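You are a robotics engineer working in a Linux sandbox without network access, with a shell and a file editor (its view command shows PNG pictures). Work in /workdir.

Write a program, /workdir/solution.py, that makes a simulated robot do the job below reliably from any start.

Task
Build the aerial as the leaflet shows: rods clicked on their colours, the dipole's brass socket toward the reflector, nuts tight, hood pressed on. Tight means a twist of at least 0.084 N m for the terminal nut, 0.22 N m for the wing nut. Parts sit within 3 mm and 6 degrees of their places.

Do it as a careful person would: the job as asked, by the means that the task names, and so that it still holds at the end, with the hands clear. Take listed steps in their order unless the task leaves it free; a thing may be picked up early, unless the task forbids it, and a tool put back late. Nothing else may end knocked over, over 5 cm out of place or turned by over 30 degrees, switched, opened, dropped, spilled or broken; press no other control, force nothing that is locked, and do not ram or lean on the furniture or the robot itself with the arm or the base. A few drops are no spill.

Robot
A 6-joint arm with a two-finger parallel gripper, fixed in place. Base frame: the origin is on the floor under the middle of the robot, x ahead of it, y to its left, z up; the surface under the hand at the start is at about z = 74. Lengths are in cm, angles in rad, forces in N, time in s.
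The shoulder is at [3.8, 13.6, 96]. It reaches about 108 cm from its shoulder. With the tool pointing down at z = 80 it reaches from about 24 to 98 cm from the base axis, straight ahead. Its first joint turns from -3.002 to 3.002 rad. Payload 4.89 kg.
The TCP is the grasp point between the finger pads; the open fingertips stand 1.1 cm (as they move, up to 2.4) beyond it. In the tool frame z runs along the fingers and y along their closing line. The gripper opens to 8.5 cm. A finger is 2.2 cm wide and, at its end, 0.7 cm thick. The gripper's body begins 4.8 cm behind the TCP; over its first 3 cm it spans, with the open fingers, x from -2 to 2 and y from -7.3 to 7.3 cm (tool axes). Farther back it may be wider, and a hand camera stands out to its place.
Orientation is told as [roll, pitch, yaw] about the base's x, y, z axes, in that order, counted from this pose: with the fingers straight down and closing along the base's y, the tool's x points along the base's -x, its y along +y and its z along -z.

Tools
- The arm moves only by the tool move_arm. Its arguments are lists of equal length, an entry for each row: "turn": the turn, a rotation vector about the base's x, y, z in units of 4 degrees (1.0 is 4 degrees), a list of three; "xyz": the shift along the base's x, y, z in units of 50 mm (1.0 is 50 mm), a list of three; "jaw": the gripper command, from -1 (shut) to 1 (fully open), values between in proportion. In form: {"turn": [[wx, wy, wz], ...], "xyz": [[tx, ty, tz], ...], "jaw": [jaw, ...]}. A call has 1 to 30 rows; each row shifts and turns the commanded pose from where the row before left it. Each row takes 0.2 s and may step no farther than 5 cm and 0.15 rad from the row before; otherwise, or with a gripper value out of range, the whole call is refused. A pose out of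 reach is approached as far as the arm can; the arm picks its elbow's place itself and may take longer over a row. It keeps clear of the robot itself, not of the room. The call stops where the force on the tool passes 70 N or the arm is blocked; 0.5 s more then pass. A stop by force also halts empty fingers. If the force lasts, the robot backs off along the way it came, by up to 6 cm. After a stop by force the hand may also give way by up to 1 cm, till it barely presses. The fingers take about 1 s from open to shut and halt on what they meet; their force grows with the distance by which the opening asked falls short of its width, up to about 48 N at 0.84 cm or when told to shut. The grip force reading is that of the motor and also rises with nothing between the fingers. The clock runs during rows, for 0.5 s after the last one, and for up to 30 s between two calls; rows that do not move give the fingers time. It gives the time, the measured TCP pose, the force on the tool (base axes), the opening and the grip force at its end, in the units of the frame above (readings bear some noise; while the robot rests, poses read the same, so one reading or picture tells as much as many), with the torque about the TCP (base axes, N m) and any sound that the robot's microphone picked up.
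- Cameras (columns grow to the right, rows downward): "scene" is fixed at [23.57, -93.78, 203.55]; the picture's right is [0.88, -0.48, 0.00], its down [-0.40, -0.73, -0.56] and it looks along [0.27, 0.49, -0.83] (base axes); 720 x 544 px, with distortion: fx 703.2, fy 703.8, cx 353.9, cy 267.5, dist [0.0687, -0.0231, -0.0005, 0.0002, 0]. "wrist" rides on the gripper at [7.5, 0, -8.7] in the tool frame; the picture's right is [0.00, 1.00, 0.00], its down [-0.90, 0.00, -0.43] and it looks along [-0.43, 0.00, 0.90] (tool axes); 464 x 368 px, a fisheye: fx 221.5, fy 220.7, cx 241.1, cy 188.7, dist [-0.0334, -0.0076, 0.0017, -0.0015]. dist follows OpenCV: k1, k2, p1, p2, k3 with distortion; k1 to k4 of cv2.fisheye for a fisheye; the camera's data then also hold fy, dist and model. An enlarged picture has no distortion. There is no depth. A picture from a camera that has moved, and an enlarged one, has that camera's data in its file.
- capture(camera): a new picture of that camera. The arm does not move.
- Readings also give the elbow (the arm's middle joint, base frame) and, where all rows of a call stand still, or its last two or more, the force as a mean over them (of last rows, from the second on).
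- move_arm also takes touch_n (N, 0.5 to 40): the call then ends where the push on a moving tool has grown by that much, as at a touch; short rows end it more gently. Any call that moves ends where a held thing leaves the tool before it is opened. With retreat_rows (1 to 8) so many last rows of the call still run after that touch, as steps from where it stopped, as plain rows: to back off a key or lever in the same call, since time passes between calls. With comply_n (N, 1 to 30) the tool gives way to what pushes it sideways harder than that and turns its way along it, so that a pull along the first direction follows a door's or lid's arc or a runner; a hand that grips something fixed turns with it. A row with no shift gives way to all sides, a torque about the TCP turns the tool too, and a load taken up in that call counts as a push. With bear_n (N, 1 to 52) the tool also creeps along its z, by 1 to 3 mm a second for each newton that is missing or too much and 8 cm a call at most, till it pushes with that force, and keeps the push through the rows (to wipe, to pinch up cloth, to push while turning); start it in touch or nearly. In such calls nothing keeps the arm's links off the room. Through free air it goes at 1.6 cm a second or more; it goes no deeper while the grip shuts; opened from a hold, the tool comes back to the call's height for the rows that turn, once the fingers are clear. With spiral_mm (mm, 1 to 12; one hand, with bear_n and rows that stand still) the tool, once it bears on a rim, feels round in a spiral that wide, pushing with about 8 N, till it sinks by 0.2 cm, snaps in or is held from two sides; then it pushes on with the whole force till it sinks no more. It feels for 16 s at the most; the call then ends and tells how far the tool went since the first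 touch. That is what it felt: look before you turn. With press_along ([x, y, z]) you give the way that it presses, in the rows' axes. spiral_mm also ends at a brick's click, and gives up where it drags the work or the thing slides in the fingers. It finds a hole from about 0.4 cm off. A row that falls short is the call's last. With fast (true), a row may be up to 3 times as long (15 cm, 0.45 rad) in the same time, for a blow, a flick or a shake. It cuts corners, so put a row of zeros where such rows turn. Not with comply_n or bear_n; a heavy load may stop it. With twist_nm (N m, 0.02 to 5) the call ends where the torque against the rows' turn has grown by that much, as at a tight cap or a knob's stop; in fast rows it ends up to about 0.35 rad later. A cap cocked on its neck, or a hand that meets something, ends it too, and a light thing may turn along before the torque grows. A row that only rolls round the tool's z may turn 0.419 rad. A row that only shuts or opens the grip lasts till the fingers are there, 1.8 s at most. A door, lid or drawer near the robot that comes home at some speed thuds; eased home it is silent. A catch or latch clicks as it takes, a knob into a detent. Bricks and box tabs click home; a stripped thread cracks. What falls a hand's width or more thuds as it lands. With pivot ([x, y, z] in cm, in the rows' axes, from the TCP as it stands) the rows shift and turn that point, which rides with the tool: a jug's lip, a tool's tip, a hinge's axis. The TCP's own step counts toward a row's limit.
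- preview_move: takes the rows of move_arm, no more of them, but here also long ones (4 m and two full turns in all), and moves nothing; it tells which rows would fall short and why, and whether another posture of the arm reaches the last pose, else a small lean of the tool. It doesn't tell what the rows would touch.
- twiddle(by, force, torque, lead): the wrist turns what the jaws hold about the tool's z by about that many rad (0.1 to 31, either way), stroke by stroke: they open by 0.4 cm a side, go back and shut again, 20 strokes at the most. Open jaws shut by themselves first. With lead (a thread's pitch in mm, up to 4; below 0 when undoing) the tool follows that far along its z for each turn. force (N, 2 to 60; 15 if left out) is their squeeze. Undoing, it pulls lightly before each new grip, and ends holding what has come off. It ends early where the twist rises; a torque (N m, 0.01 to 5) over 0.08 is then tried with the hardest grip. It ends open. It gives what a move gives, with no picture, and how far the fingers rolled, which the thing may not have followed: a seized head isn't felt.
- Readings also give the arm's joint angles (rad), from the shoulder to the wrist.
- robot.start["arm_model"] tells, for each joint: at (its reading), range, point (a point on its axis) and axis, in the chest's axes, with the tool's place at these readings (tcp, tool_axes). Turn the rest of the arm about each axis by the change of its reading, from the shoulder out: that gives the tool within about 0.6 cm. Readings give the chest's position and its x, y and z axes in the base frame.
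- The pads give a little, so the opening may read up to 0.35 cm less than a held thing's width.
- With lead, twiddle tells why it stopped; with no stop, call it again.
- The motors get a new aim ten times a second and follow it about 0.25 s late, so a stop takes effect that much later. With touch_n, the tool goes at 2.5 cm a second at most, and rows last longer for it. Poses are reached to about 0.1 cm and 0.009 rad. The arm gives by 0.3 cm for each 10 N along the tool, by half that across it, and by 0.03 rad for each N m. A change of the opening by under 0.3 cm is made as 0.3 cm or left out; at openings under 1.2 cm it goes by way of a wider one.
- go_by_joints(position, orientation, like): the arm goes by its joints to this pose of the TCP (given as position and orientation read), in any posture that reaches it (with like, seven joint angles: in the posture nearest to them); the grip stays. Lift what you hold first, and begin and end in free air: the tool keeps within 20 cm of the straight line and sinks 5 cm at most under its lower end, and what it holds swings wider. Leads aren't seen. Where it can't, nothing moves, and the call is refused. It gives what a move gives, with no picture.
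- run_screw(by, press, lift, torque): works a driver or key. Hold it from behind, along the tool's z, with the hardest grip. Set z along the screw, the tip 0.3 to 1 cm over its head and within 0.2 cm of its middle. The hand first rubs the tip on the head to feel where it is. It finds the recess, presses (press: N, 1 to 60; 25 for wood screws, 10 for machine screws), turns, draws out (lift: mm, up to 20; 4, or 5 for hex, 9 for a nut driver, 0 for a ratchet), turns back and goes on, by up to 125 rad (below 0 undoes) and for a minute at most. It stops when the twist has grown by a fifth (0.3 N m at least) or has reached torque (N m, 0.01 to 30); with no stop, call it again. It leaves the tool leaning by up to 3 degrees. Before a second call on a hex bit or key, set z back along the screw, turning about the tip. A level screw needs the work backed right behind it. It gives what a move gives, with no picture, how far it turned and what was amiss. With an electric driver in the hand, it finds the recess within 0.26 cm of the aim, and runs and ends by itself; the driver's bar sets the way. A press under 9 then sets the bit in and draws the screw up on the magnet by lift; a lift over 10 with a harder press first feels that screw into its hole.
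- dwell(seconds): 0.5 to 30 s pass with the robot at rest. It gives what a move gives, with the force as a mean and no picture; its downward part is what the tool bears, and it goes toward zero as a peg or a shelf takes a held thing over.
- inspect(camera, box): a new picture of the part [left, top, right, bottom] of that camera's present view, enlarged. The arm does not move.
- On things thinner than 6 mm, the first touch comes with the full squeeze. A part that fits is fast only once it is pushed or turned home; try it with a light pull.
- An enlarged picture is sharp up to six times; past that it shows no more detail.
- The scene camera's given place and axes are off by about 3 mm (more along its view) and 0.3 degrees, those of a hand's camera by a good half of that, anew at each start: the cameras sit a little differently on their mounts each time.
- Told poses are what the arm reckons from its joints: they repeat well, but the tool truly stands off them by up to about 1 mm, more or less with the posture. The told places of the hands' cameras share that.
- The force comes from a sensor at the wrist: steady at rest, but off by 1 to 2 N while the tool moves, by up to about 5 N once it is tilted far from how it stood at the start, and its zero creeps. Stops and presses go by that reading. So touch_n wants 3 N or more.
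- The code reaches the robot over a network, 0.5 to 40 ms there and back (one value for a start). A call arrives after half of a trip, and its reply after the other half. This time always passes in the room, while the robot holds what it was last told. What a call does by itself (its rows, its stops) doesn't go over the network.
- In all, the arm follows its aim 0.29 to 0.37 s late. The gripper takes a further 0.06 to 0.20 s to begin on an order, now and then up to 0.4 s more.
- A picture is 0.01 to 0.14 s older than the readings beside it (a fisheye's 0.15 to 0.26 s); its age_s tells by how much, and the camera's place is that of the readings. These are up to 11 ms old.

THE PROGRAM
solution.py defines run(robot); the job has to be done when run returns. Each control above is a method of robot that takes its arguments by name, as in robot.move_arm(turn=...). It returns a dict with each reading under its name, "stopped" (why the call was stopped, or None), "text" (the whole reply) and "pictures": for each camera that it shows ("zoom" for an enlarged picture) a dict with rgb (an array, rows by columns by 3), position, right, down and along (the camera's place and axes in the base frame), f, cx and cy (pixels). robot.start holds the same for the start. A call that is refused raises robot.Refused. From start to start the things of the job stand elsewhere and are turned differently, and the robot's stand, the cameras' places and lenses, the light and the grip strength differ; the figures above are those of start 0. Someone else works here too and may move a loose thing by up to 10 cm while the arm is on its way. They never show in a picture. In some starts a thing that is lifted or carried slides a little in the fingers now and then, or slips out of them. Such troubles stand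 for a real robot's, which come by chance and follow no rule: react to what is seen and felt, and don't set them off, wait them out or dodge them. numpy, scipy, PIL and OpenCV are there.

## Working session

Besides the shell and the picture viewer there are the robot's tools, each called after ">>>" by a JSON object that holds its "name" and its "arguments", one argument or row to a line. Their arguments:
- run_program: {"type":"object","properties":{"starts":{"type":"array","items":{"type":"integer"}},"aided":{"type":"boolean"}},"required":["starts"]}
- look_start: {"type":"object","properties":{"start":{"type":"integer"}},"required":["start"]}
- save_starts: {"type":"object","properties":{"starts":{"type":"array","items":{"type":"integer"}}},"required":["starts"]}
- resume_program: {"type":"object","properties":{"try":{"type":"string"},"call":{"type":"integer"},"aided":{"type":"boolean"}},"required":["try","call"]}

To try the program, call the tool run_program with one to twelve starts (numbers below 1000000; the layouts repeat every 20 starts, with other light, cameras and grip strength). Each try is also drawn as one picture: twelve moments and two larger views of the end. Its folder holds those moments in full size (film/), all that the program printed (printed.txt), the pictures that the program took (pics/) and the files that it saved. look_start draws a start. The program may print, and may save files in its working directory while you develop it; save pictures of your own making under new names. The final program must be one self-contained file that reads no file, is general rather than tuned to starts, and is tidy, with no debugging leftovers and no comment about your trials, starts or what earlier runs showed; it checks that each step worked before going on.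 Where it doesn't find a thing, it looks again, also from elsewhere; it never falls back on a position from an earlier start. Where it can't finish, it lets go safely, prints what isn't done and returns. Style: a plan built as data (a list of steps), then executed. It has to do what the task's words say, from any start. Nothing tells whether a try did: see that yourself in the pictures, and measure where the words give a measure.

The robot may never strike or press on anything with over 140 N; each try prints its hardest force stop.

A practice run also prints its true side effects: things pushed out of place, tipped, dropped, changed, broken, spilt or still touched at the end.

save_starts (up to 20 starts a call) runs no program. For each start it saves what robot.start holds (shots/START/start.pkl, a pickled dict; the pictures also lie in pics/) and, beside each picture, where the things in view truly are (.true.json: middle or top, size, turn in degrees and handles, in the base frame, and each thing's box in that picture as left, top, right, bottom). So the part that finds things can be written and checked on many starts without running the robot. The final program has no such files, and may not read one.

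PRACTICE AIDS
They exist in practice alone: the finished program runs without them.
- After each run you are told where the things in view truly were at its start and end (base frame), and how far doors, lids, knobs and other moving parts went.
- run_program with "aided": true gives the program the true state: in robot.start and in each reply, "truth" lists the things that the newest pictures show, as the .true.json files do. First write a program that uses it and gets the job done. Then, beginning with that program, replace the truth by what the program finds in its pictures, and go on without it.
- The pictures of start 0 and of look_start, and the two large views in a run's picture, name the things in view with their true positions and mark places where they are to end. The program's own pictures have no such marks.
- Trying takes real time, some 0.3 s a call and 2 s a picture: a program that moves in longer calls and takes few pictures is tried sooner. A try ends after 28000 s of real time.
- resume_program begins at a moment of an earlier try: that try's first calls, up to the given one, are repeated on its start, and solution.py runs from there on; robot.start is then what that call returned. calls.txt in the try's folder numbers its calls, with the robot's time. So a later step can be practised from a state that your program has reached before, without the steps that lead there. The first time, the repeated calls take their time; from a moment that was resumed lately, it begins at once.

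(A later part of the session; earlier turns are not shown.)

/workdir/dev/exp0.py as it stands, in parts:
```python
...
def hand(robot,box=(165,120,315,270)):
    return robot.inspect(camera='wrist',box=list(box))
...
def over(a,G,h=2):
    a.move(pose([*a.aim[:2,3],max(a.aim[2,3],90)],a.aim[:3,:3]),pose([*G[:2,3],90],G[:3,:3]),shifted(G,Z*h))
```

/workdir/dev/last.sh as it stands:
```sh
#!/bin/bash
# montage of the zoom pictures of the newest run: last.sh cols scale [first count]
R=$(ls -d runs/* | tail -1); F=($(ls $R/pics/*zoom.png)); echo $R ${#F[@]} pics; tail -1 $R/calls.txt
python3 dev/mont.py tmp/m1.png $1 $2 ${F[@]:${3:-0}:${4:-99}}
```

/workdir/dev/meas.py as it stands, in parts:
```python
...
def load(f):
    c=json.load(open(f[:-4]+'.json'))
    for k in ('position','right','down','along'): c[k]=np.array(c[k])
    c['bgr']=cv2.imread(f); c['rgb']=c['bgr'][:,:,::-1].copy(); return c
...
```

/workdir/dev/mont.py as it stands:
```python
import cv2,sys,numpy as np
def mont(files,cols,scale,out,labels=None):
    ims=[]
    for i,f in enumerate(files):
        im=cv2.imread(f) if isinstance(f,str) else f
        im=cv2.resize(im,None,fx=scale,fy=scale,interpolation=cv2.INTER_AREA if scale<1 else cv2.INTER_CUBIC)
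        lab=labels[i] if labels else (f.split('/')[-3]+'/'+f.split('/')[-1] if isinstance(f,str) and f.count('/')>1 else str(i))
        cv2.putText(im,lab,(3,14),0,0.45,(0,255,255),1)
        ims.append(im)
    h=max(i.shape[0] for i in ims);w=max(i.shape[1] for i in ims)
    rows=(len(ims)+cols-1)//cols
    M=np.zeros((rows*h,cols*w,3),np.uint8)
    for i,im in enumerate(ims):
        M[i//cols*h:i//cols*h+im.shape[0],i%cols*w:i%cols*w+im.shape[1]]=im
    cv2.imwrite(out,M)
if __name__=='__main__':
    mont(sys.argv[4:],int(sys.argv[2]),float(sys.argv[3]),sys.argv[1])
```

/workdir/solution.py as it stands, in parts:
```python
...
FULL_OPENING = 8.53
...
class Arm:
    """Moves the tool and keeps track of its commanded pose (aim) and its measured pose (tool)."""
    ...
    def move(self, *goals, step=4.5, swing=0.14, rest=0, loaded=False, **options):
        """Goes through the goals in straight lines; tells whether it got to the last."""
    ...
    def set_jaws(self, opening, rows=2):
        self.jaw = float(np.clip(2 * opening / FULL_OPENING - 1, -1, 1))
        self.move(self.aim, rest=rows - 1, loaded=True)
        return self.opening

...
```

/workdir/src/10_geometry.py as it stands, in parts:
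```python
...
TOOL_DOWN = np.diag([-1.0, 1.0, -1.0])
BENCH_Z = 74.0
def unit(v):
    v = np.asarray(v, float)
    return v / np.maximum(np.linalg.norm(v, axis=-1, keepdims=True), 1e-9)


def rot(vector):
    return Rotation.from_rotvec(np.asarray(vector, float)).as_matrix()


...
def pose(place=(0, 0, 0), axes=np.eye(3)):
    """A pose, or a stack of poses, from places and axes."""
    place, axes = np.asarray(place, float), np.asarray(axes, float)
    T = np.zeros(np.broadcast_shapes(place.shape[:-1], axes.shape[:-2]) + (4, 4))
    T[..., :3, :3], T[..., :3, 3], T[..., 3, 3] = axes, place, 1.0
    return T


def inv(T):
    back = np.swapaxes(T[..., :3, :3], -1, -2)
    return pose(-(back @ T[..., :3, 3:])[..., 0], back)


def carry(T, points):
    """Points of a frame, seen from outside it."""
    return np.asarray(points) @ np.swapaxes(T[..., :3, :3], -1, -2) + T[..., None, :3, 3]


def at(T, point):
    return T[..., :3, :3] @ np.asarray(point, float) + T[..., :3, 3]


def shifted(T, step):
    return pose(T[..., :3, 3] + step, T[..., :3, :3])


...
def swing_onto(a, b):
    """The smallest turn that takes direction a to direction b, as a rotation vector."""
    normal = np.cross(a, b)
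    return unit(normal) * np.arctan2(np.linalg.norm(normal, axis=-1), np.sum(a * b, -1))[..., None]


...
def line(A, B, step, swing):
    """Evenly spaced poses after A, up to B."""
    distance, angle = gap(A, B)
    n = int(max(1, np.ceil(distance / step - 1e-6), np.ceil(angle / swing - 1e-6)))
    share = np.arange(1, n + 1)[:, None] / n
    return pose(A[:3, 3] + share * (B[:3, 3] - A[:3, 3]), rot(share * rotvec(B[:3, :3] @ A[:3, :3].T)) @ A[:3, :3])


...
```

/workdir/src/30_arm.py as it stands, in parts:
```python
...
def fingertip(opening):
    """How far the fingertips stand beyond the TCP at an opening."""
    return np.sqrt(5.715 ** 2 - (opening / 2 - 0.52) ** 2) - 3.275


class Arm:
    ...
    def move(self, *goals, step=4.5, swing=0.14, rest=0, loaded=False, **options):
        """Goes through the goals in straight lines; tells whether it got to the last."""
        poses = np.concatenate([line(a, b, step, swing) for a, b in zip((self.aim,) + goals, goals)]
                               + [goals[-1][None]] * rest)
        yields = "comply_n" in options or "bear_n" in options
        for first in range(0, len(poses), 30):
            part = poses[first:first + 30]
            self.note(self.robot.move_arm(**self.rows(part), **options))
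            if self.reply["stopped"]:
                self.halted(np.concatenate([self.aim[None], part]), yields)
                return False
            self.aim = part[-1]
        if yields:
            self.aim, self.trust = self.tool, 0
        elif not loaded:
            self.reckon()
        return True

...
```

View /workdir/tmp/m1.png

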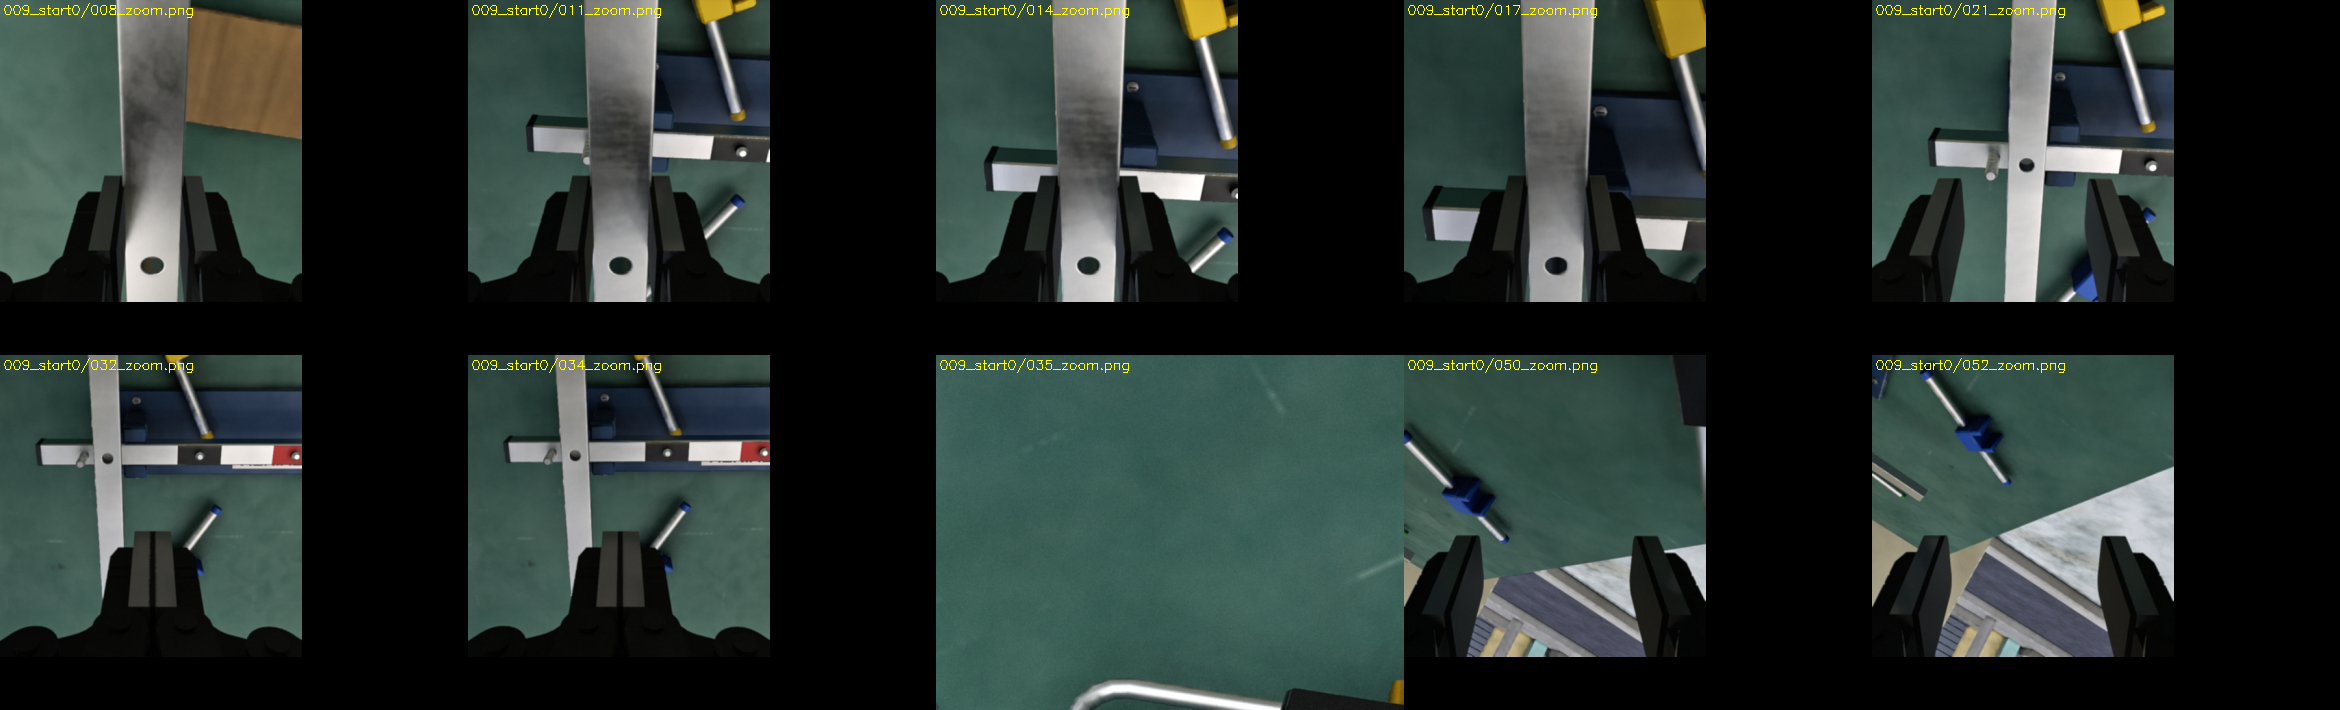

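```bash
cd /workdir; cat > src/20_shapes.py <<'EOF'
# ---------------------------------------------------------------- shapes

Solid = namedtuple("Solid", "frame half round colour bevel")
Hole = namedtuple("Hole", "centre radius")


def box(colour, xs, ys, zs, bevel=0.0, frame=pose()):
    spans = np.array([xs, ys, zs], float)
    return Solid(frame @ pose(spans.mean(1)), np.abs(spans[:, 1] - spans[:, 0]) / 2, False, colour, bevel)


def tube(colour, start, end, radius):
    start, end = np.array(start, float), np.array(end, float)
    axes = rot(swing_onto(Z, unit(end - start) * np.sign(end[2] - start[2] + 1e-9)))
    half = np.array([radius, radius, np.linalg.norm(end - start) / 2])
    return Solid(pose((start + end) / 2, axes), half, True, colour, 0.0)


def both(size):
    return -size, size


def spread(half, spacing, ends=False):
    """Evenly spread places between -half and half."""
    n = int(np.ceil(2 * half / spacing - 1e-6))
    return np.linspace(-half, half, n + 1) if ends else (np.arange(n) + 0.5) * 2 * half / n - half


def ring(radius, spacing, least):
    n = max(least, int(np.ceil(2 * np.pi * radius / spacing)))
    angles = (np.arange(n) + 0.5) * 2 * np.pi / n
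    return np.c_[np.cos(angles), np.sin(angles), np.zeros(n)]


def solid_skin(solid, spacing, ends):
    """Rows of place, normal and area over a solid's surface; with ends, its edges are among them."""
    rows, half = [], solid.half
    if solid.round:
        out, levels = ring(half[0], spacing, 8), spread(half[2], spacing, ends)
        area = 4 * np.pi * half[0] * half[2] / (len(out) * len(levels))
        rows += [[*(n * half[0] + Z * z), *n, area] for n in out for z in levels]
        rows += [[*(n * half[0] * 0.65 + s * Z * half[2]), *(s * Z), np.pi * half[0] ** 2 / len(out)]
                 for n in out for s in both(1)]
    else:
        for i, j, k in ((0, 1, 2), (1, 2, 0), (2, 0, 1)):
            us, vs, e = spread(half[j], spacing, ends), spread(half[k], spacing, ends), np.eye(3)
            area = 4 * half[j] * half[k] / (len(us) * len(vs))
            rows += [[*(s * half[i] * e[i] + u * e[j] + v * e[k]), *(s * e[i]), area]
                     for u in us for v in vs for s in both(1)]
    rows = np.array(rows)
    return np.c_[carry(solid.frame, rows[:, :3]), rows[:, 3:6] @ solid.frame[:3, :3].T, rows[:, 6]]


def solid_edges(solid, spacing):
    """Rows of place, tangent, the normals of the two faces that meet there, and the edge's rounding."""
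    rows, half, e = [], solid.half, np.eye(3)
    if solid.round:
        rows += [[*(Z * z), *Z, *X, *-X, half[0]] for z in spread(half[2], spacing) for _ in both(1)]
        for row in rows[::2]:
            row[3:6] = -Z
        rows += [[*(n * half[0] + s * Z * half[2]), *np.cross(Z, n), *(s * Z), *n, 0.0]
                 for n in ring(half[0], spacing * 0.7, 10) for s in both(1)]
    else:
        core = half - solid.bevel
        for i, j, k in ((0, 1, 2), (1, 2, 0), (2, 0, 1)):
            rows += [[*(u * e[i] + a * core[j] * e[j] + b * core[k] * e[k]), *e[i], *(a * e[j]), *(b * e[k]), solid.bevel]
                     for u in spread(core[i], spacing) for a in both(1) for b in both(1)]
    rows, R = np.array(rows), solid.frame[:3, :3]
    return np.c_[carry(solid.frame, rows[:, :3]), rows[:, 3:6] @ R.T, rows[:, 6:9] @ R.T, rows[:, 9:12] @ R.T, rows[:, 12]]


class Shape:
    """A rigid thing as coloured boxes and tubes, with upright holes in its top faces."""

    def __init__(self, solids, holes=(), spacing=0.5):
        self.solids, self.holes = solids, holes
        self.frames = np.array([s.frame for s in solids])
        self.halves = np.array([s.half for s in solids])
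        self.rounds = np.array([s.round for s in solids])
        self.corners = [carry(s.frame, [n * s.half[0] + z * Z for n in ring(1, 9, 12) for z in both(s.half[2])] if s.round
                              else list(itertools.product(*map(both, s.half)))) for s in solids]
        self.hull = np.concatenate(self.corners)
        self.low, self.high = self.hull.min(0), self.hull.max(0)
        self.middle, self.radius = (self.low + self.high) / 2, np.linalg.norm(self.high - self.low) / 2
        self.outline = self.bare([solid_skin(s, max(spacing, 0.6), True) for s in solids], -0.03)[0][:, :3]
        self.skin, self.skin_solid = self.bare([solid_skin(s, spacing, False) for s in solids], 0.005)
        self.edges, self.edge_solid = self.bare([solid_edges(s, spacing * 0.6) for s in solids], -0.03)
        rims = [[*(np.array(h.centre) + n * h.radius), *np.cross(Z, n), *Z, *Z, 0.0] for h in holes for n in ring(1, 9, 16)]
        self.edges = np.concatenate([self.edges, np.reshape(rims, (-1, 13))])
        self.edge_solid = np.r_[self.edge_solid, np.full(len(rims), -1)]

    def bare(self, samples, margin):
        """The samples of the solids that are not buried in another solid, and the solid of each."""
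        owner = np.concatenate([np.full(len(rows), i) for i, rows in enumerate(samples)])
        rows = np.concatenate(samples)
        distances = self.distances(rows[:, :3] + (0.01 * rows[:, 3:6] if margin > 0 else 0))
        distances[owner, np.arange(len(rows))] = np.inf
        keep = distances.min(0) > margin
        return rows[keep], owner[keep]

    def local(self, points):
        return (points - self.frames[:, None, :3, 3]) @ self.frames[:, :3, :3]

    def distances(self, points):
        """Signed distance of each point (columns) from each solid (rows)."""
        p = self.local(points)
        q = np.abs(p) - self.halves[:, None]
        q[self.rounds, :, 0] = np.hypot(p[self.rounds, :, 0], p[self.rounds, :, 1]) - self.halves[self.rounds, :1]
        q[self.rounds, :, 1] = -1e3
        return np.sqrt(np.square(np.maximum(q, 0)).sum(-1)) + np.minimum(q.max(-1), 0)

    def hides(self, points, eye, own=None):
        """Which points the shape hides from the eye; own names a solid for each point that is passed over."""
        start = self.local(points)
        ray = self.local(eye[None]) - start
        ray = np.where(np.abs(ray) < 1e-9, 1e-9, ray)
        half = np.maximum(self.halves - 0.02 - 0.4 * np.array([s.bevel for s in self.solids])[:, None], 0.01)[:, None]
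        t0, t1 = (-half - start) / ray, (half - start) / ray
        enter, leave = np.minimum(t0, t1).max(-1), np.maximum(t0, t1).min(-1)
        a = np.square(ray[..., :2]).sum(-1)
        b = (start * ray)[..., :2].sum(-1) / a
        root = np.sqrt(np.maximum(b * b - (np.square(start[..., :2]).sum(-1) - half[..., 0] ** 2) / a, 0))
        enter = np.where(self.rounds[:, None], np.maximum(enter, -b - root), enter)
        leave = np.where(self.rounds[:, None], np.minimum(leave, -b + root), leave)
        hit = (leave > np.maximum(enter, 0.002)) & (enter < 1)
        if own is not None:
            hit &= np.arange(len(self.solids))[:, None] != own
        return hit.any(0)


def saddle(colour, length):
    """The two legs with which a part straddles the boom."""
    return [box(colour, both(length / 2), (s * 0.78, s * 1.26), (-1.2, 0), 0.12) for s in both(1)]


def rod_shape(colour, length):
    ends = [tube(c, (0, s * a, 1.2), (0, s * b, 1.2), r) for s in both(1)
            for c, a, b, r in (("tube", 1.25, length / 2 - 0.5, 0.3), (colour, length / 2 - 0.5, length / 2, 0.36))]
    return Shape([box(colour, both(1.0), both(1.26), (0, 1.8), 0.15)] + saddle(colour, 2.0) + ends, spacing=0.45)


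def dipole_shape():
    bend = [(1.5 * np.cos(a), 9.05 + 1.5 * np.sin(a)) for a in np.linspace(0, np.pi, 7)]
    path = [(1.5, 3.7)] + bend + [(-1.5, 3.7)]
    loops = [tube("tube", (a[0], s * a[1], 0.9), (b[0], s * b[1], 0.9), 0.3) for s in both(1) for a, b in zip(path, path[1:])]
    return Shape([box("black", both(2.1), both(3.7), (0, 1.6), 0.15), box("black", both(1.87), both(3.47), (1.4, 2.0), 0.08),
                  tube("brass", (-2.1, 0, 1.0), (-3.1, 0, 1.0), 0.45)] + saddle("black", 3.0) + loops
                 + [tube("tube", (0, y, 2.0), (0, y, 3.1), 0.2) for y in both(2.1)], spacing=0.7)


def jig_shape():
    bands = [box(colour, (x - 1.5, x + 1.5), both(0.76), (4.49, 6.01), 0.1) for colour, x in STATIONS.items()]
    pips = [tube("tube", (x, 0, 6), (x, 0, 6.3), 0.3) for x in STATIONS.values()]
    posts = [box("navy", (x - 0.75, x + 0.75), both(1.72), (0.6, 5.45), 0.12) for x in (-4.4, 20.25)]
    caps = [box("black", xs, both(0.77), (4.48, 6.02), 0.08) for xs in ((-11.05, -10.7), (30.4, 30.75))]
    return Shape([box("metal", (-10.7, 30.4), both(0.75), (4.5, 6), 0.1), box("navy", (-7.45, 23.95), both(3.5), (0, 0.6), 0.1),
                  tube("tube", (STUD_X, 0, 6), (STUD_X, 0, 7.8), 0.3)] + bands + pips + posts + caps, spacing=0.8)


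def batten_shape(length):
    return Shape([box("wood", both(length / 2), both(3.0), (0, 0.8), 0.05),
                  box("wood", both(length / 2), both(0.72), (0.8, 2.4), 0.08)], spacing=1.0)


STUD_X, BOOM_TOP = -7.8, 6.0
STATIONS = {"black": 0.0, "red": 6.5, "orange": 12.0, "yellow": 17.5, "green": 23.0, "blue": 28.5}
ROD_LENGTHS = {"red": 17.6, "orange": 16.6, "yellow": 15.6, "green": 14.6, "blue": 13.6}
SHAPES = {
    "jig": jig_shape(),
    "long batten": batten_shape(20.5),
    "short batten": batten_shape(11.0),
    "board": Shape([box("wood", both(13.5), both(2.8), (0, 0.8), 0.05)], spacing=1.0),
    "leaflet": Shape([box("paper", both(21.0), both(0.15), (0, 29.7), frame=pose((0, -9.6, 0), rot(-0.47 * X))),
                      box("paper", both(21.0), (-9.6, 9.6), (0, 0.2))], spacing=3.0),
    "reflector": Shape([box("metal", both(0.9), both(12.0), (0, 0.8), 0.06)] + saddle("metal", 1.8),
                       [Hole((0, 0, 0.8), 0.38)], spacing=0.7),
    "wing nut": Shape([tube("tube", (0, 0, 0), (0, 0, 0.8), 0.69)]
                      + [box("metal", both(0.57), both(0.18), both(0.6), 0.06, pose((s * 1.13, 0, 0.96), rot(s * 0.22 * Y)))
                         for s in both(1)], [Hole((0, 0, 0.8), 0.31)], spacing=0.25),
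    "dipole": dipole_shape(),
    "balun": Shape([box("green", both(1.2), both(2.9), (0, 0.16)), box("core", both(0.9), both(0.65), (0.16, 1.3), 0.25)],
                   [Hole((0, y, 0.16), 0.28) for y in both(2.1)], spacing=0.4),
    "nut": Shape([tube("brass", (0, 0, 0), (0, 0, 1.7), 0.645)], [Hole((0, 0, 1.7), 0.21)], spacing=0.25),
    "hood": Shape([box("grey", both(2.1), both(3.7), (0, 2.9), 0.03)], spacing=0.7),
    **{colour + " rod": rod_shape(colour, length) for colour, length in ROD_LENGTHS.items()},
}


EOF
cat > src/40_motion.py <<'EOF'
# ---------------------------------------------------------------- kinematics and free paths

class Linkage:
    """The arm's links, measured from the arm model of the start."""

    def __init__(self, start):
        model = start["arm_model"]
        points, axes = np.array(model["point"]) + start["chest position"], np.array(model["axis"])
        side = axes[1]
        self.base = points[0]
        self.upper, self.fore = (np.linalg.norm(np.cross(points[i] - points[j], side)) for i, j in ((3, 1), (4, 3)))
        self.offsets = (points[[1, 3, 5]] - self.base) @ side
        self.wrist = abs((points[6] - points[4]) @ axes[5])
        self.hand = (np.array(model["tcp"]) - model["point"][5]) @ axes[6]
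        self.limits = np.array(model["range"])[[0, 1, 3, 4, 5, 6]] + [0.17, -0.17]

    def solve(self, T):
        """For tool poses: joint angles, whether they are in reach, and the places of shoulder, elbow and wrists."""
        z = T[..., :3, 2]
        centre = T[..., :3, 3] - self.hand * z
        d = centre - self.base
        q1 = np.arctan2(d[..., 1], d[..., 0]) - np.arcsin(np.clip(self.offsets[2] / np.hypot(d[..., 0], d[..., 1]), -1, 1))
        out = np.stack([np.cos(q1), np.sin(q1), 0 * q1], -1)
        side = np.cross(Z, out)
        link = unit(np.cross(z, side))
        inner = centre - self.wrist * link
        r, h = np.sum((inner - self.base) * out, -1), inner[..., 2] - self.base[2]
        bend = np.arccos(np.clip((r * r + h * h - self.upper ** 2 - self.fore ** 2) / (2 * self.upper * self.fore), -1, 1))
        q2 = np.arctan2(r, h) - np.arctan2(self.fore * np.sin(bend), self.upper + self.fore * np.cos(bend))
        dip = np.arctan2(-link[..., 2], np.sum(link * out, -1))
        x = T[..., :3, 0]
        q = np.stack([q1, q2, bend, q2 + bend - dip, np.arccos(np.clip(np.sum(z * side, -1), -1, 1)),
                      np.arctan2(-np.sum(x * np.cross(z, link), -1), -np.sum(x * link, -1))], -1)
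        fine = ((q > self.limits[:, 0]) & (q < self.limits[:, 1])).all(-1) & (np.sin(q[..., 4]) > 0.35) & (r > 12)
        elbow = self.base + self.upper * (np.sin(q2)[..., None] * out + np.cos(q2)[..., None] * Z)
        places = [self.base + self.offsets[0] * side, elbow + self.offsets[0] * side, elbow + self.offsets[1] * side,
                  inner + (self.offsets[1] - self.offsets[2]) * side, inner, centre]
        return q, fine, np.stack(places, -2)

    def sweep(self, A, B):
        """Poses from A to B that swing round the base, with the last joint going the way that its range allows."""
        ends = np.array([A, B])
        q = self.solve(ends)[0]
        d = ends[:, :3, 3] - self.base
        keys = np.c_[np.arctan2(d[:, 1], d[:, 0]), np.hypot(d[:, 0], d[:, 1]), d[:, 2],
                     q[:, 0], q[:, 1] + q[:, 2] - q[:, 3], q[:, 4:]]
        change = np.abs(keys[1] - keys[0])
        n = int(np.ceil(max(np.linalg.norm(change[:3] * [keys[:, 1].max(), 1, 1]) / 4.2,
                            np.linalg.norm([keys[1, 3] - keys[0, 3] - keys[1, 6] + keys[0, 6], *change[4:6]]) / 0.125, 1)))
        azimuth, radius, height, q1, dip, q5, q6 = np.linspace(keys[0], keys[1], n + 1).T[..., None]
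        axes = rot(q1 * Z) @ rot(dip * Y) @ rot((np.pi / 2 - q5) * X) @ TOOL_DOWN @ rot(q6 * Z)
        path = pose(self.base + np.c_[radius * np.cos(azimuth), radius * np.sin(azimuth), height], axes)
        path[-1] = B
        return path[1:]

    def balls(self, places):
        """Centres of balls of radius ARM_RADIUS that cover the links."""
        link = unit(places[..., 5, :] - places[..., 4, :])
        joins = [(1, 2, 0.0), (1, 2, 1.0), (0, 1, 0.6), (4, 5, 0.0), (4, 5, 0.5), (4, 5, 1.0), (3, 4, -0.15), (3, 4, 0.5)]
        joins += [(2, 3, share) for share in np.linspace(0.15, 1, 8)]
        centres = [places[..., a, :] * (1 - share) + places[..., b, :] * share for a, b, share in joins]
        return np.stack(centres + [places[..., 4, :] - 2 * link], -2)


ARM_RADIUS = 5.6


def hand_balls(opening):
    """Rows of place and radius, in the tool's frame, of points and balls that cover the hand."""
    tip, y = fingertip(opening), opening / 2
    knee = np.array([5.5 + 0.13 * y, -6.3 - 0.55 * y])
    side = [(x, y + dy, tip - dz, 0) for x in np.linspace(-1.1, 1.1, 5) for dy in (0, 0.7) for dz in (0, 0.5, 1, 1.6, 2.3, 3, 3.8)]
    side += [(x, y + 0.9, tip - dz, 0.4) for x in both(0.4) for dz in (1.05, 1.8, 2.6, 3.4)]
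    side += [(x, y + dy, tip - dz, 0.75) for x in both(0.7) for dy, dz in ((0.8, 4.5), (1.7, 4.7), (2.5, 5.1))]
    side += [(x, *p, 0.85) for x in both(0.6) for p in np.linspace((y + 2.5, tip - 5.1), knee, 5)[1:]]
    side += [(x, *p, 0.8) for x in both(1.2) for p in np.linspace((y + 0.8, tip - 4.5), (1.3, -7.7), 5)[1:]]
    side += [(0, 2.3, -8.3, 2.0), (0, 1.2, -6.8, 2.0), (-4.2, 1.2, -9.2, 1.35), (-4.2, 1.2, -11.2, 1.35)]
    middle = [(0, 0, z, 4.2) for z in (-13.5, -17, -20.5)] + [(*(2.9 * n[:2]), -10.8, 1.0) for n in ring(1, 9, 12)]
    middle += [(8.2, 0, -10.15, 2.15), (5.3, 0, -11.4, 1.0)]
    return np.concatenate([side, np.array(side) * [1, -1, 1, 1], middle])


class Thing:
    """A thing on the bench: its kind, its pose (None while unknown) and whether it is built in."""

    def __init__(self, name, kind=None):
        self.name, self.kind = name, kind or name
        self.shape = SHAPES[self.kind]
        self.pose, self.built = None, False

    def middle(self):
        return at(self.pose, self.shape.middle)

    def distance(self, points, within, T=None):
        """Distances of points from the thing, cut off at within."""
        local = carry(inv(self.pose if T is None else T), points)
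        within = np.broadcast_to(np.asarray(within, float), len(local))
        near = (np.maximum(self.shape.low - local, local - self.shape.high).max(-1) < within).nonzero()[0]
        result = within.copy()
        for first in range(0, len(near), 20000):
            some = near[first:first + 20000]
            result[some] = np.minimum(self.shape.distances(local[some]).min(0), within[some])
        return result


Load = namedtuple("Load", "thing hold")


class Room:
    """The things on the bench, and the room that they leave for the arm."""

    FAR = 3.0

    def __init__(self, linkage, things):
        self.linkage, self.things = linkage, things
        self.walls = []

    def others(self, *skip):
        return [t for t in self.things.values() if t.pose is not None and t not in skip]

    def clearance(self, points, radii=0.0, skip=(), bench=True):
        """The least gap, for each set of balls, to the bench and the things on it."""
        flat = points.reshape(-1, 3)
        radii = np.broadcast_to(radii, points.shape[:-1]).ravel()
        gaps = np.minimum(flat[:, 2] - BENCH_Z - radii, self.FAR) if bench else np.full(len(flat), self.FAR)
        low, high = flat.min(0) - radii.max() - self.FAR, flat.max(0) + radii.max() + self.FAR
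        for thing in self.others(*skip):
            corners = carry(thing.pose, thing.shape.hull)
            if (corners.min(0) < high).all() and (corners.max(0) > low).all():
                gaps = np.minimum(gaps, thing.distance(flat, radii + self.FAR) - radii)
        for normal, offset in self.walls:
            gaps = np.minimum(gaps, offset - flat @ normal - radii)
        return gaps.reshape(points.shape[:-1]).min(-1)

    def hand_gap(self, tools, opening, skip=(), bench=True):
        balls = hand_balls(opening)
        return self.clearance(carry(tools, balls[:, :3]), balls[:, 3], skip, bench)

    def arm_gap(self, tools):
        """The links' least gap to the room and to the hand; below zero out of reach."""
        _, fine, places = self.linkage.solve(tools)
        balls = self.linkage.balls(places)
        camera = at(tools, (8.2, 0, -10.15))[..., None, :]
        own = np.linalg.norm(balls - camera, axis=-1).min(-1) - ARM_RADIUS - 2.2
        stand = np.linalg.norm((tools[..., :3, 3] - self.linkage.base)[..., :2], axis=-1) - 22
        return np.where(fine, np.minimum(np.minimum(own, stand), self.clearance(balls, ARM_RADIUS)), -9.0)

    def gap(self, tools, opening, load=None):
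        """The least gap of arm, hand and load at each tool pose."""
        skip = (load.thing,) if load else ()
        gaps = np.minimum(self.arm_gap(tools), self.hand_gap(tools, opening, skip))
        if load:
            gaps = np.minimum(gaps, self.clearance(carry(tools @ load.hold, load.thing.shape.outline), 0.0, skip))
        return gaps

    def passable(self, path, opening, load, margin):
        """Whether a path keeps the margin; near its ends it may be as tight as they are."""
        halves = [line(a, b, 1.5, 0.1) for a, b in zip(path, path[1:])]
        fine = np.concatenate([path[:1]] + halves)
        if not self.linkage.solve(fine[1:])[1].all():
            return False
        gaps = self.gap(fine, opening, load)
        run = np.r_[0, np.cumsum(np.linalg.norm(np.diff(fine[:, :3, 3], axis=0), axis=1))]
        needed = np.minimum(margin, np.minimum(gaps[0] + 0.1 * run, gaps[-1] + 0.1 * (run[-1] - run)) - 0.15)
        return bool((gaps >= needed)[1:].all())

    def raised(self, T, height, opening, load):
        """T lifted till hand and load are that high above the bench, and drawn in where the reach ends."""
        balls = hand_balls(opening)
        lowest = (carry(T, balls[:, :3])[:, 2] - balls[:, 3]).min()
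        if load:
            lowest = min(lowest, carry(T @ load.hold, load.thing.shape.hull)[:, 2].min())
        inward = unit((self.linkage.base - T[:3, 3]) * [1, 1, 0])
        tries = shifted(T, max(BENCH_Z + height - lowest, 0) * Z + np.array([0, 2, 4, 7, 11, 16, 22])[:, None] * inward)
        return tries[np.argmax(self.arm_gap(tries) > 1.5)]

    def route(self, A, B, opening, load=None):
        """A free path from A to B, or None."""
        for height, inner in ((0, False), (5, False), (11, False), (16, False), (16, True), (22, True), (30, False), (30, True)):
            up, down = (self.raised(T, height, opening, load) for T in (A, B))
            stops = [up, down]
            if inner:
                stops[1:1] = [shifted(T, unit((self.linkage.base - T[:3, 3]) * [1, 1, 0])
                                      * max(np.linalg.norm((T[:3, 3] - self.linkage.base)[:2]) - 45, 0)) for T in stops]
            legs = [line(A, up, 4.2, 1)] if gap(A, up)[0] > 0.01 else []
            legs += [self.linkage.sweep(a, b) for a, b in zip(stops, stops[1:])]
            legs += [line(down, B, 4.2, 1)] if gap(down, B)[0] > 0.01 else []
            path = np.concatenate([A[None]] + legs)
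            if self.passable(path, opening, load, 2.0):
                return path[1:]
        return None


EOF
python3 - <<'EOF'
import re
s=open('/workdir/src/30_arm.py').read()
s=s.replace('''            if self.reply["stopped"]:''','''            if self.reply["stopped"] or "out of reach" in self.reply["text"]:''')
open('/workdir/src/30_arm.py','w').write(s)
EOF
cat > dev/t1.py <<'EOF'
import pickle,time
st=pickle.load(open('shots/0/start.pkl','rb'))
L=Linkage(st); print(L.base,L.upper,L.fore,L.offsets,L.wrist,L.hand,L.limits)
for s in (0,3,12):
    st=pickle.load(open(f'shots/{s}/start.pkl','rb')); L=Linkage(st)
    T=pose(st['position'],TOOL_DOWN); print(L.solve(T)[0].round(3),st['joint angles'],L.upper,L.fore,L.hand)
import json
for nm,p,o,op,q in json.load(open('runs/007_start0/log.json'))[::3]:
    T=pose(p,Rotation.from_euler('xyz',o).as_matrix()@TOOL_DOWN); print(L.solve(T)[0].round(3),q)
    P=L.sweep(T,T@pose([0.1,0,0])); print(gap(P[0],T)); P=L.sweep(T,pose([60,20,90],TOOL_DOWN)); print(len(P),gap(P[-2],P[-1]),gap(P[0],T))
for k,s in SHAPES.items(): print(k,len(s.outline),len(s.skin),len(s.edges),s.high-s.low)
print(len(hand_balls(2)))
EOF
cat src/10*.py src/20*.py src/30*.py src/40*.py dev/t1.py > tmp/t.py; time python3 tmp/t.py
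```

```text
[ 5.99  0.   96.  ] 42.50085320398449 39.19901260275845 [13.802112  0.696612 13.395636] 10.007951999999996 24.204052 [[-2.79706  2.79706]
 [-1.48806  1.78477]
 [ 0.20491  2.69234]
 [-0.98192  4.59475]
 [-2.79706  2.79706]
 [-2.88433  2.88433]]
[0.157 0.03  1.846 1.875 1.571 0.157] [0.157, 0.03, 0.0, 1.845, 1.874, 1.571, 0.157] 42.50085320398449 39.19901260275845 24.204052
[-0.82   0.207  1.574  1.781  1.571 -0.82 ] [-0.82, 0.208, 0.0, 1.574, 1.78, 1.571, -0.82] 42.498211598415764 39.19977138032618 24.209222
[-1.333 -0.113  1.827  1.714  1.571 -1.333] [-1.332, -0.112, 0.0, 1.826, 1.712, 1.573, -1.335] 42.4995779324394 39.19958984024099 24.208176
[-0.629  0.485  1.546  2.128  2.612 -0.115] [-0.628, 0.485, 0.0, 1.545, 2.128, 2.613, -0.115]
(np.float64(0.10000000000000382), np.float64(0.0))
18 (np.float64(3.6537482321714028), np.float64(0.0648076160437809)) (np.float64(4.15103332653287), np.float64(0.07097798976687122))
[-0.629  0.484  1.548  2.133  2.612 -1.686] [-0.63, 0.485, 0.0, 1.546, 2.131, 2.611, -1.684]
(np.float64(0.10000000000000438), np.float64(0.0))
18 (np.float64(3.6549258504418947), np.float64(0.08248560903801835)) (np.float64(4.152362895901524), np.float64(0.10141840512751844))
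jig 2769 1550 896 [41.8  7.   7.8]
long batten 706 398 344 [20.5  6.   2.4]
short batten 406 218 224 [11.   6.   2.4]
board 532 390 228 [27.   5.6  0.8]
leaflet 740 552 288 [42.         19.33373524 26.61544405]
reflector 632 400 332 [ 1.8 24.   2. ]
wing nut 112 268 228 [3.63439864 1.33297764 1.66992935]
dipole 1363 928 786 [ 5.2       21.6795555  4.3      ]
balun 254 284 228 [2.4 5.8 1.3]
nut 48 153 118 [1.24604432 1.24604432 1.7       ]
hood 396 302 140 [4.2 7.4 2.9]
red rod 576 544 388 [ 2.  17.6  3. ]
orange rod 560 528 380 [ 2.  16.6  3. ]
yellow rod 560 512 372 [ 2.  15.6  3. ]
green rod 544 496 364 [ 2.  14.6  3. ]
blue rod 528 480 356 [ 2.  13.6  3. ]
225
real	0m0.710s
user	0m0.743s
sys	0m0.081s
```

```bash
cd /workdir; cat > dev/exp0.py <<'EOF'
SKIP=('joint angles','elbow','joints allow','chest','position','orientation','wrist_force','moment','opening','grasp_force','t:')
import pickle
def say(a,tag):
    d=a.reply
    print(tag,'t',d['t'],'p',d['position'],'o',d['orientation'],'F',d['wrist_force'],'M',d['moment'],'op',d['opening'],d['grasp_force'],'|',' / '.join(l[:150].replace('the force on the tool changed by as much as was asked; the commanded pose now lies on the row\'s line, as far along as the tool got','touch') for l in d['text'].split('\n') if not l.startswith(SKIP)))
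def grasp(tip,close,approach,width):
    z=unit(approach); y=unit(close); R=np.c_[np.cross(y,z),y,z]
    return pose(np.array(tip,float)-z*fingertip(width),R)
def hand(robot,box=(175,140,305,270)):
    return robot.inspect(camera='wrist',box=list(box))
def szoom(robot,P,rad,cam=None):
    cam=dict(position=np.array([23.57,-93.78,203.55]),right=np.array([0.8756,-0.4831,0]),down=np.array([-0.401,-0.7267,-0.5579]),along=np.array([0.2695,0.4884,-0.8299]),f=703.2,cx=353.9,cy=267.5)
    d=np.array(P)-cam['position']; z=d@cam['along']
    u,v=cam['cx']+cam['f']*(d@cam['right'])/z, cam['cy']+cam['f']*(d@cam['down'])/z; h=cam['f']*rad/z
    return robot.inspect(camera='scene',box=[float(x) for x in (u-h*1.3,v-h,u+h*1.3,v+h)])
def yawm(d): return rot(Z*np.radians(d))
JIG=pose([66.3,4.93,74],yawm(-90))
FLIP=pose(axes=yawm(180))
START={'arm_model':{'at': [0.15778, 0.03019, 0.0, 1.84481, 1.87466, 1.5701, 0.15725], 'range': [[-2.96706, 2.96706], [-1.65806, 1.95477], [0.0, 0.0], [0.03491, 2.86234], [-1.15192, 4.76475], [-2.96706, 2.96706], [-3.05433, 3.05433]], 'point': [[6.0, 0.0, 0.0], [3.83, 13.63, 0.0], [3.83, 13.63, 0.0], [7.16, 0.89, 42.48], [44.09, 6.77, 30.73], [42.1, 19.31, 30.73], [51.97, 20.89, 20.73]], 'axis': [[0.0, 0.0, 1.0], [-0.1572, 0.9876, 0.0], [0.0, 0.0, 0.0], [-0.1572, 0.9876, 0.0], [0.1572, -0.9876, 0.0], [-0.9876, -0.1572, 0.0006], [-0.0007, 0.0006, -1.0]], 'tcp': [51.96, 20.9, 6.52]},'chest position':[0,0,96]}
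TH={k:Thing(k) for k in ('jig','leaflet','short batten')}
TH['jig'].pose=JIG; TH['leaflet'].pose=pose([96.2,-9.2,74],yawm(-80));TH['short batten'].pose=pose([62.8,-35,74],yawm(-90))
LK=Linkage(START); ROOM=Room(LK,TH)
def go(a,P):
    path=ROOM.route(ROOM.raised(a.aim,0,a.opening,None) if 0 else a.aim,ROOM.raised(P,10,a.opening,None),a.opening)
    if path is None: print('NO ROUTE',LK.solve(P)[:2],ROOM.gap(P[None],a.opening),ROOM.gap(a.aim[None],a.opening)); raise SystemExit
    a.move(*path,P,step=4.9,swing=.149)
def best(g,*Ts):
    c=[g,g@FLIP]
    sc=[min(min(ROOM.arm_gap((T@x)[None])[0],1)*5+ROOM.hand_gap((T@x)[None],2,skip=(TH['jig'],))[0]*0-abs(LK.solve(T@x)[0][5])+(T@x)[2,0]*0.5 for T in Ts) for x in c]
    return c[int(np.argmax(sc))]
def pick(a,G,pre,back=3,name='',squeeze=0):
    a.jaw=2*pre/FULL_OPENING-1
    go(a,shifted(G,-back*G[:3,2]))
    a.move(G,touch_n=6,step=.5); say(a,name+' down')
    a.set_jaws(squeeze,3); say(a,name+' shut')
    a.move(shifted(a.aim,Z*1),step=.5); a.move(shifted(a.aim,Z*9))
def over(a,G,h=2):
    go(a,shifted(G,Z*h))
def flipgrasp(close,up,top,c1,th,width):
    # up: part direction that is up now; top: direction that is to be up; c1: finger's lowest corner at the pick
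    ap=-np.sin(th)*top-np.cos(th)*up; e=-np.cos(th)*top+np.sin(th)*up
    return grasp(np.array(c1)+1.1*e,close,ap,width)
def setdown(a,robot,S,g,pre):
    G=S@g; over(a,G,1.5); hand(robot)
    a.move(shifted(G,-Z*.6),touch_n=4,step=.2); say(a,'setdown'); print('  goal',G[:3,3].round(2))
    a.set_jaws(pre); a.move(shifted(a.aim,-4*a.aim[:3,2])); hand(robot)
    a.move(shifted(a.aim,6*Z))
def bestspot(g,p):
    c=[pose(p,yawm(y)) for y in range(0,360,15)]
    return max(c,key=lambda S:min(ROOM.gap((S@g)[None],3)[0],0)*5+min(ROOM.arm_gap((S@g)[None])[0],3)-abs(LK.solve(S@g)[0][5])*.3-abs(LK.solve(S@g)[0][4]-1.57))
EOF
cat > dev/e1.py <<'EOF'
def run(robot):
    a=Arm(robot)
    T=pose([51.2,-50.9,75.2],yawm(-173+180)); GOAL=JIG@pose([-7.8,0,6],yawm(180))
    g=best(grasp([0,0,-0.2],X,-Z,1.8),T,GOAL)
    g=best(grasp([0,2.4,-0.2],X,-Z,1.8),T,GOAL)
    pick(a,T@g,4,name='refl'); hand(robot)
    G=GOAL@g
    over(a,G,3.5); hand(robot); say(a,'over')
    a.move(shifted(G,-Z*.3),touch_n=5,step=.25); say(a,'touch'); print('goal',G[:3,3]); hand(robot)
    if a.tool[2,3]>G[2,3]+.15:
        a.move(a.aim,rest=3,bear_n=8,spiral_mm=4); say(a,'spiral'); hand(robot)
        a.move(shifted(a.aim,-Z*2),touch_n=8,step=.25); say(a,'touch')
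    a.set_jaws(4); a.move(shifted(a.aim,Z*6)); hand(robot)
    T=pose([55.7,-36.3,74.7],yawm(161)@rot(X*np.pi/2))@pose([0,0,-0.85])
    g=flipgrasp(X,Y,Z,[0,-0.58,1.3],np.radians(50),3.6)
    if (T@g)[2,0]<0: g=g@FLIP
    print(ROOM.gap((T@g)[None],4.8),LK.solve(T@g)[:2])
    pick(a,T@g,4.8,name='wing'); hand(robot)
    S=bestspot(g,[52,-8,74.]); print(S)
    setdown(a,robot,S,g,4.8)
    over(a,pose([52,-8,80],TOOL_DOWN)); hand(robot)
EOF
cat src/10*.py src/20*.py src/30*.py src/40*.py dev/exp0.py dev/e1.py > solution.py
```

```text
(no output)
```

>>> {"name": "run_program", "arguments": {
  "starts": [0]
}}

```text
start 0: the program ran to its end; ended at 64 s after 31 calls; force stops 0; side effects: none; picture: runs/010_start0/film.png
truly, at the start (base frame, cm): reflector bar middle [51.2, -50.9, 75.0], turned -173.0 degrees; balun board middle [73.3, -10.9, 74.6], turned -63.0 degrees; wing nut middle [55.7, -36.3, 74.7], turned 161.0 degrees; folded dipole middle [53.4, -20.0, 76.1], turned -129.0 degrees; terminal nut middle [80.7, -59.1, 74.6], turned -151.0 degrees; terminal nut middle [70.7, -29.0, 74.6], turned -158.0 degrees; weather hood middle [66.8, -51.0, 76.1], turned 162.0 degrees; director rod middle [73.0, 49.0, 75.0], turned 93.0 degrees; director rod middle [77.2, 43.6, 75.0], turned 49.0 degrees; director rod middle [73.6, 6.1, 75.0], turned 92.0 degrees; director rod middle [62.3, 30.6, 75.0], turned 163.0 degrees; director rod middle [53.7, 5.4, 75.0], turned 56.0 degrees; long batten middle [71.2, 31.7, 75.2], turned -82.0 degrees
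truly, at the end (base frame, cm): reflector bar middle [66.3, 12.7, 79.8], turned -89.0 degrees; balun board middle [73.3, -10.9, 74.6], turned -63.0 degrees; wing nut middle [52.1, -8.0, 74.9], turned 60.0 degrees; folded dipole middle [53.4, -20.0, 76.1], turned -129.0 degrees; terminal nut middle [80.7, -59.1, 74.6], turned -151.0 degrees; terminal nut middle [70.7, -29.0, 74.6], turned -158.0 degrees; weather hood middle [66.8, -51.0, 76.1], turned 162.0 degrees; director rod middle [73.0, 49.0, 75.0], turned 93.0 degrees; director rod middle [77.2, 43.6, 75.0], turned 49.0 degrees; director rod middle [73.6, 6.1, 75.0], turned 92.0 degrees; director rod middle [62.3, 30.6, 75.0], turned 163.0 degrees; director rod middle [53.7, 5.4, 75.0], turned 56.0 degrees; short batten middle [62.8, -35.0, 75.2], turned -90.0 degrees; narrow board middle [64.2, -47.2, 74.4], turned -93.0 degrees; leaflet middle [96.2, -9.2, 87.3], turned -80.0 degrees; long batten middle [71.2, 31.7, 75.2], turned -82.0 degrees
refl down t 7.2 p [50.91, -48.52, 77.52] o [-0.001, 0.0, -1.449] F [0.0, -0.2, 0.8] M [0.03, -0.02, 0.02] op 4.03 0.1 | 
refl shut t 9.1 p [50.91, -48.52, 77.52] o [-0.001, 0.0, -1.449] F [0.0, -0.2, 0.7] M [0.04, -0.01, 0.02] op 1.8 48.3 | mean force: [-0.06, -0.25, 0.7]
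over t 15.7 p [63.87, 12.8, 85.75] o [0.003, 0.002, 0.0] F [0.1, -0.3, -0.4] M [0.06, 0.02, 0.0] op 1.8 47.4 | 
touch t 18.4 p [64.01, 12.79, 83.79] o [0.002, -0.009, 0.0] F [-0.5, -0.8, -1.9] M [0.06, -0.31, -0.02] op 1.8 48.0 | stopped in row 11: touch
goal [63.9        12.73       82.22735258]
spiral t 37.5 p [63.89, 12.67, 82.5] o [0.007, -0.007, 0.021] F [3.9, 2.0, 6.6] M [0.06, -0.08, -0.35] op 1.8 47.7 | mean force: [0.69, -0.34, 6.29] / the tool went since the first touch: [-0.11, -0.06, -0.31]
touch t 38.7 p [63.89, 12.67, 82.5] o [0.005, -0.007, 0.021] F [3.2, -1.0, 0.8] M [0.05, -0.04, -0.26] op 1.8 48.1 | stopped in row 3: touch
[0.23112921] (array([-0.52897709,  0.81345459,  1.88897448,  2.93199529,  2.42063366,
       -1.87240028]), np.True_)
wing down t 47.0 p [56.17, -34.84, 76.4] o [0.0, 0.876, 1.237] F [-1.2, 0.0, 1.9] M [0.22, -0.1, 0.15] op 4.75 0.1 | 
wing shut t 48.9 p [56.16, -34.84, 76.41] o [0.0, 0.876, 1.237] F [-1.1, 0.0, 2.3] M [0.23, -0.1, 0.14] op 3.71 48.1 | mean force: [-1.2, 0.03, 2.19]
[[ 0.5       -0.8660254  0.        52.       ]
 [ 0.8660254  0.5        0.        -8.       ]
 [ 0.         0.         1.        74.       ]
 [ 0.         0.         0.         1.       ]]
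setdown t 58.1 p [50.54, -7.11, 76.46] o [-0.001, -0.698, -0.522] F [-2.4, -0.1, 1.4] M [0.1, -0.16, 0.12] op 3.71 48.5 | stopped in row 10: touch
  goal [50.5  -7.13 76.35]
```

```bash
cd /workdir; dev/last.sh 5 0.65
```

```text
runs/010_start0 9 pics
31 63.9 s inspect
```

View /workdir/tmp/m1.png

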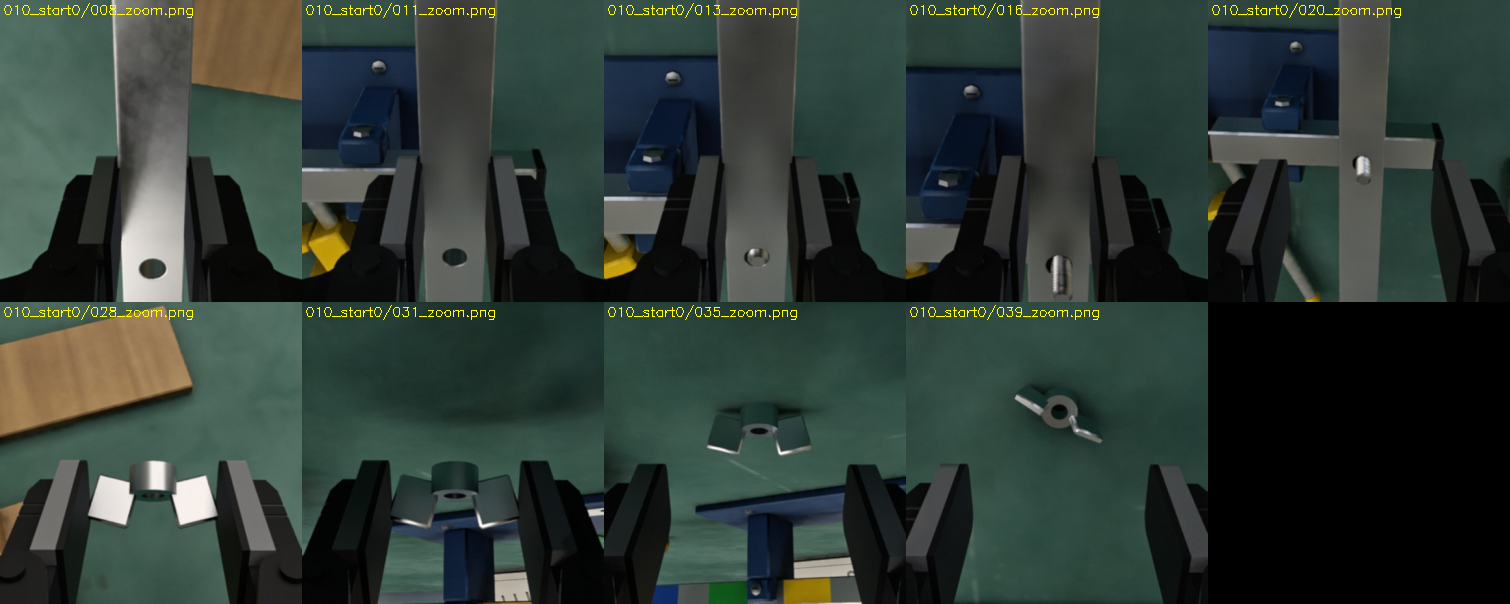

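```bash
cd /workdir; cat > dev/e1.py <<'EOF'
def run(robot):
    a=Arm(robot)
    T=pose([52.08,-8.0,74.0],yawm(60))
    g=best(grasp([0,0,0.25],Y,-Z,1.4),T)
    pick(a,T@g,3,name='wing'); hand(robot)
    GOAL=pose([66.3,12.73,81.8],yawm(0))
    G=pose((GOAL@g)[:3,3],yawm(90)@TOOL_DOWN)
    over(a,G,1.0); hand(robot); say(a,'over')
    a.move(shifted(G,-Z*1.0),touch_n=3,step=.1); say(a,'touch'); print('goal',G[:3,3]); hand(robot)
    for i in range(3):
        for k in range(2):
            a.move(a.aim@pose(axes=rot(Z*np.pi/2)),swing=.3,bear_n=4,twist_nm=0.2); say(a,'turn')
        hand(robot)
        a.set_jaws(4.8)
        a.move(a.aim@pose(axes=rot(-Z*np.pi/2)),a.aim@pose(axes=rot(-Z*np.pi)),swing=.4); hand(robot)
        a.set_jaws(0); say(a,'regrip')
EOF
cat src/10*.py src/20*.py src/30*.py src/40*.py dev/exp0.py dev/e1.py > solution.py
```

```text
(no output)
```

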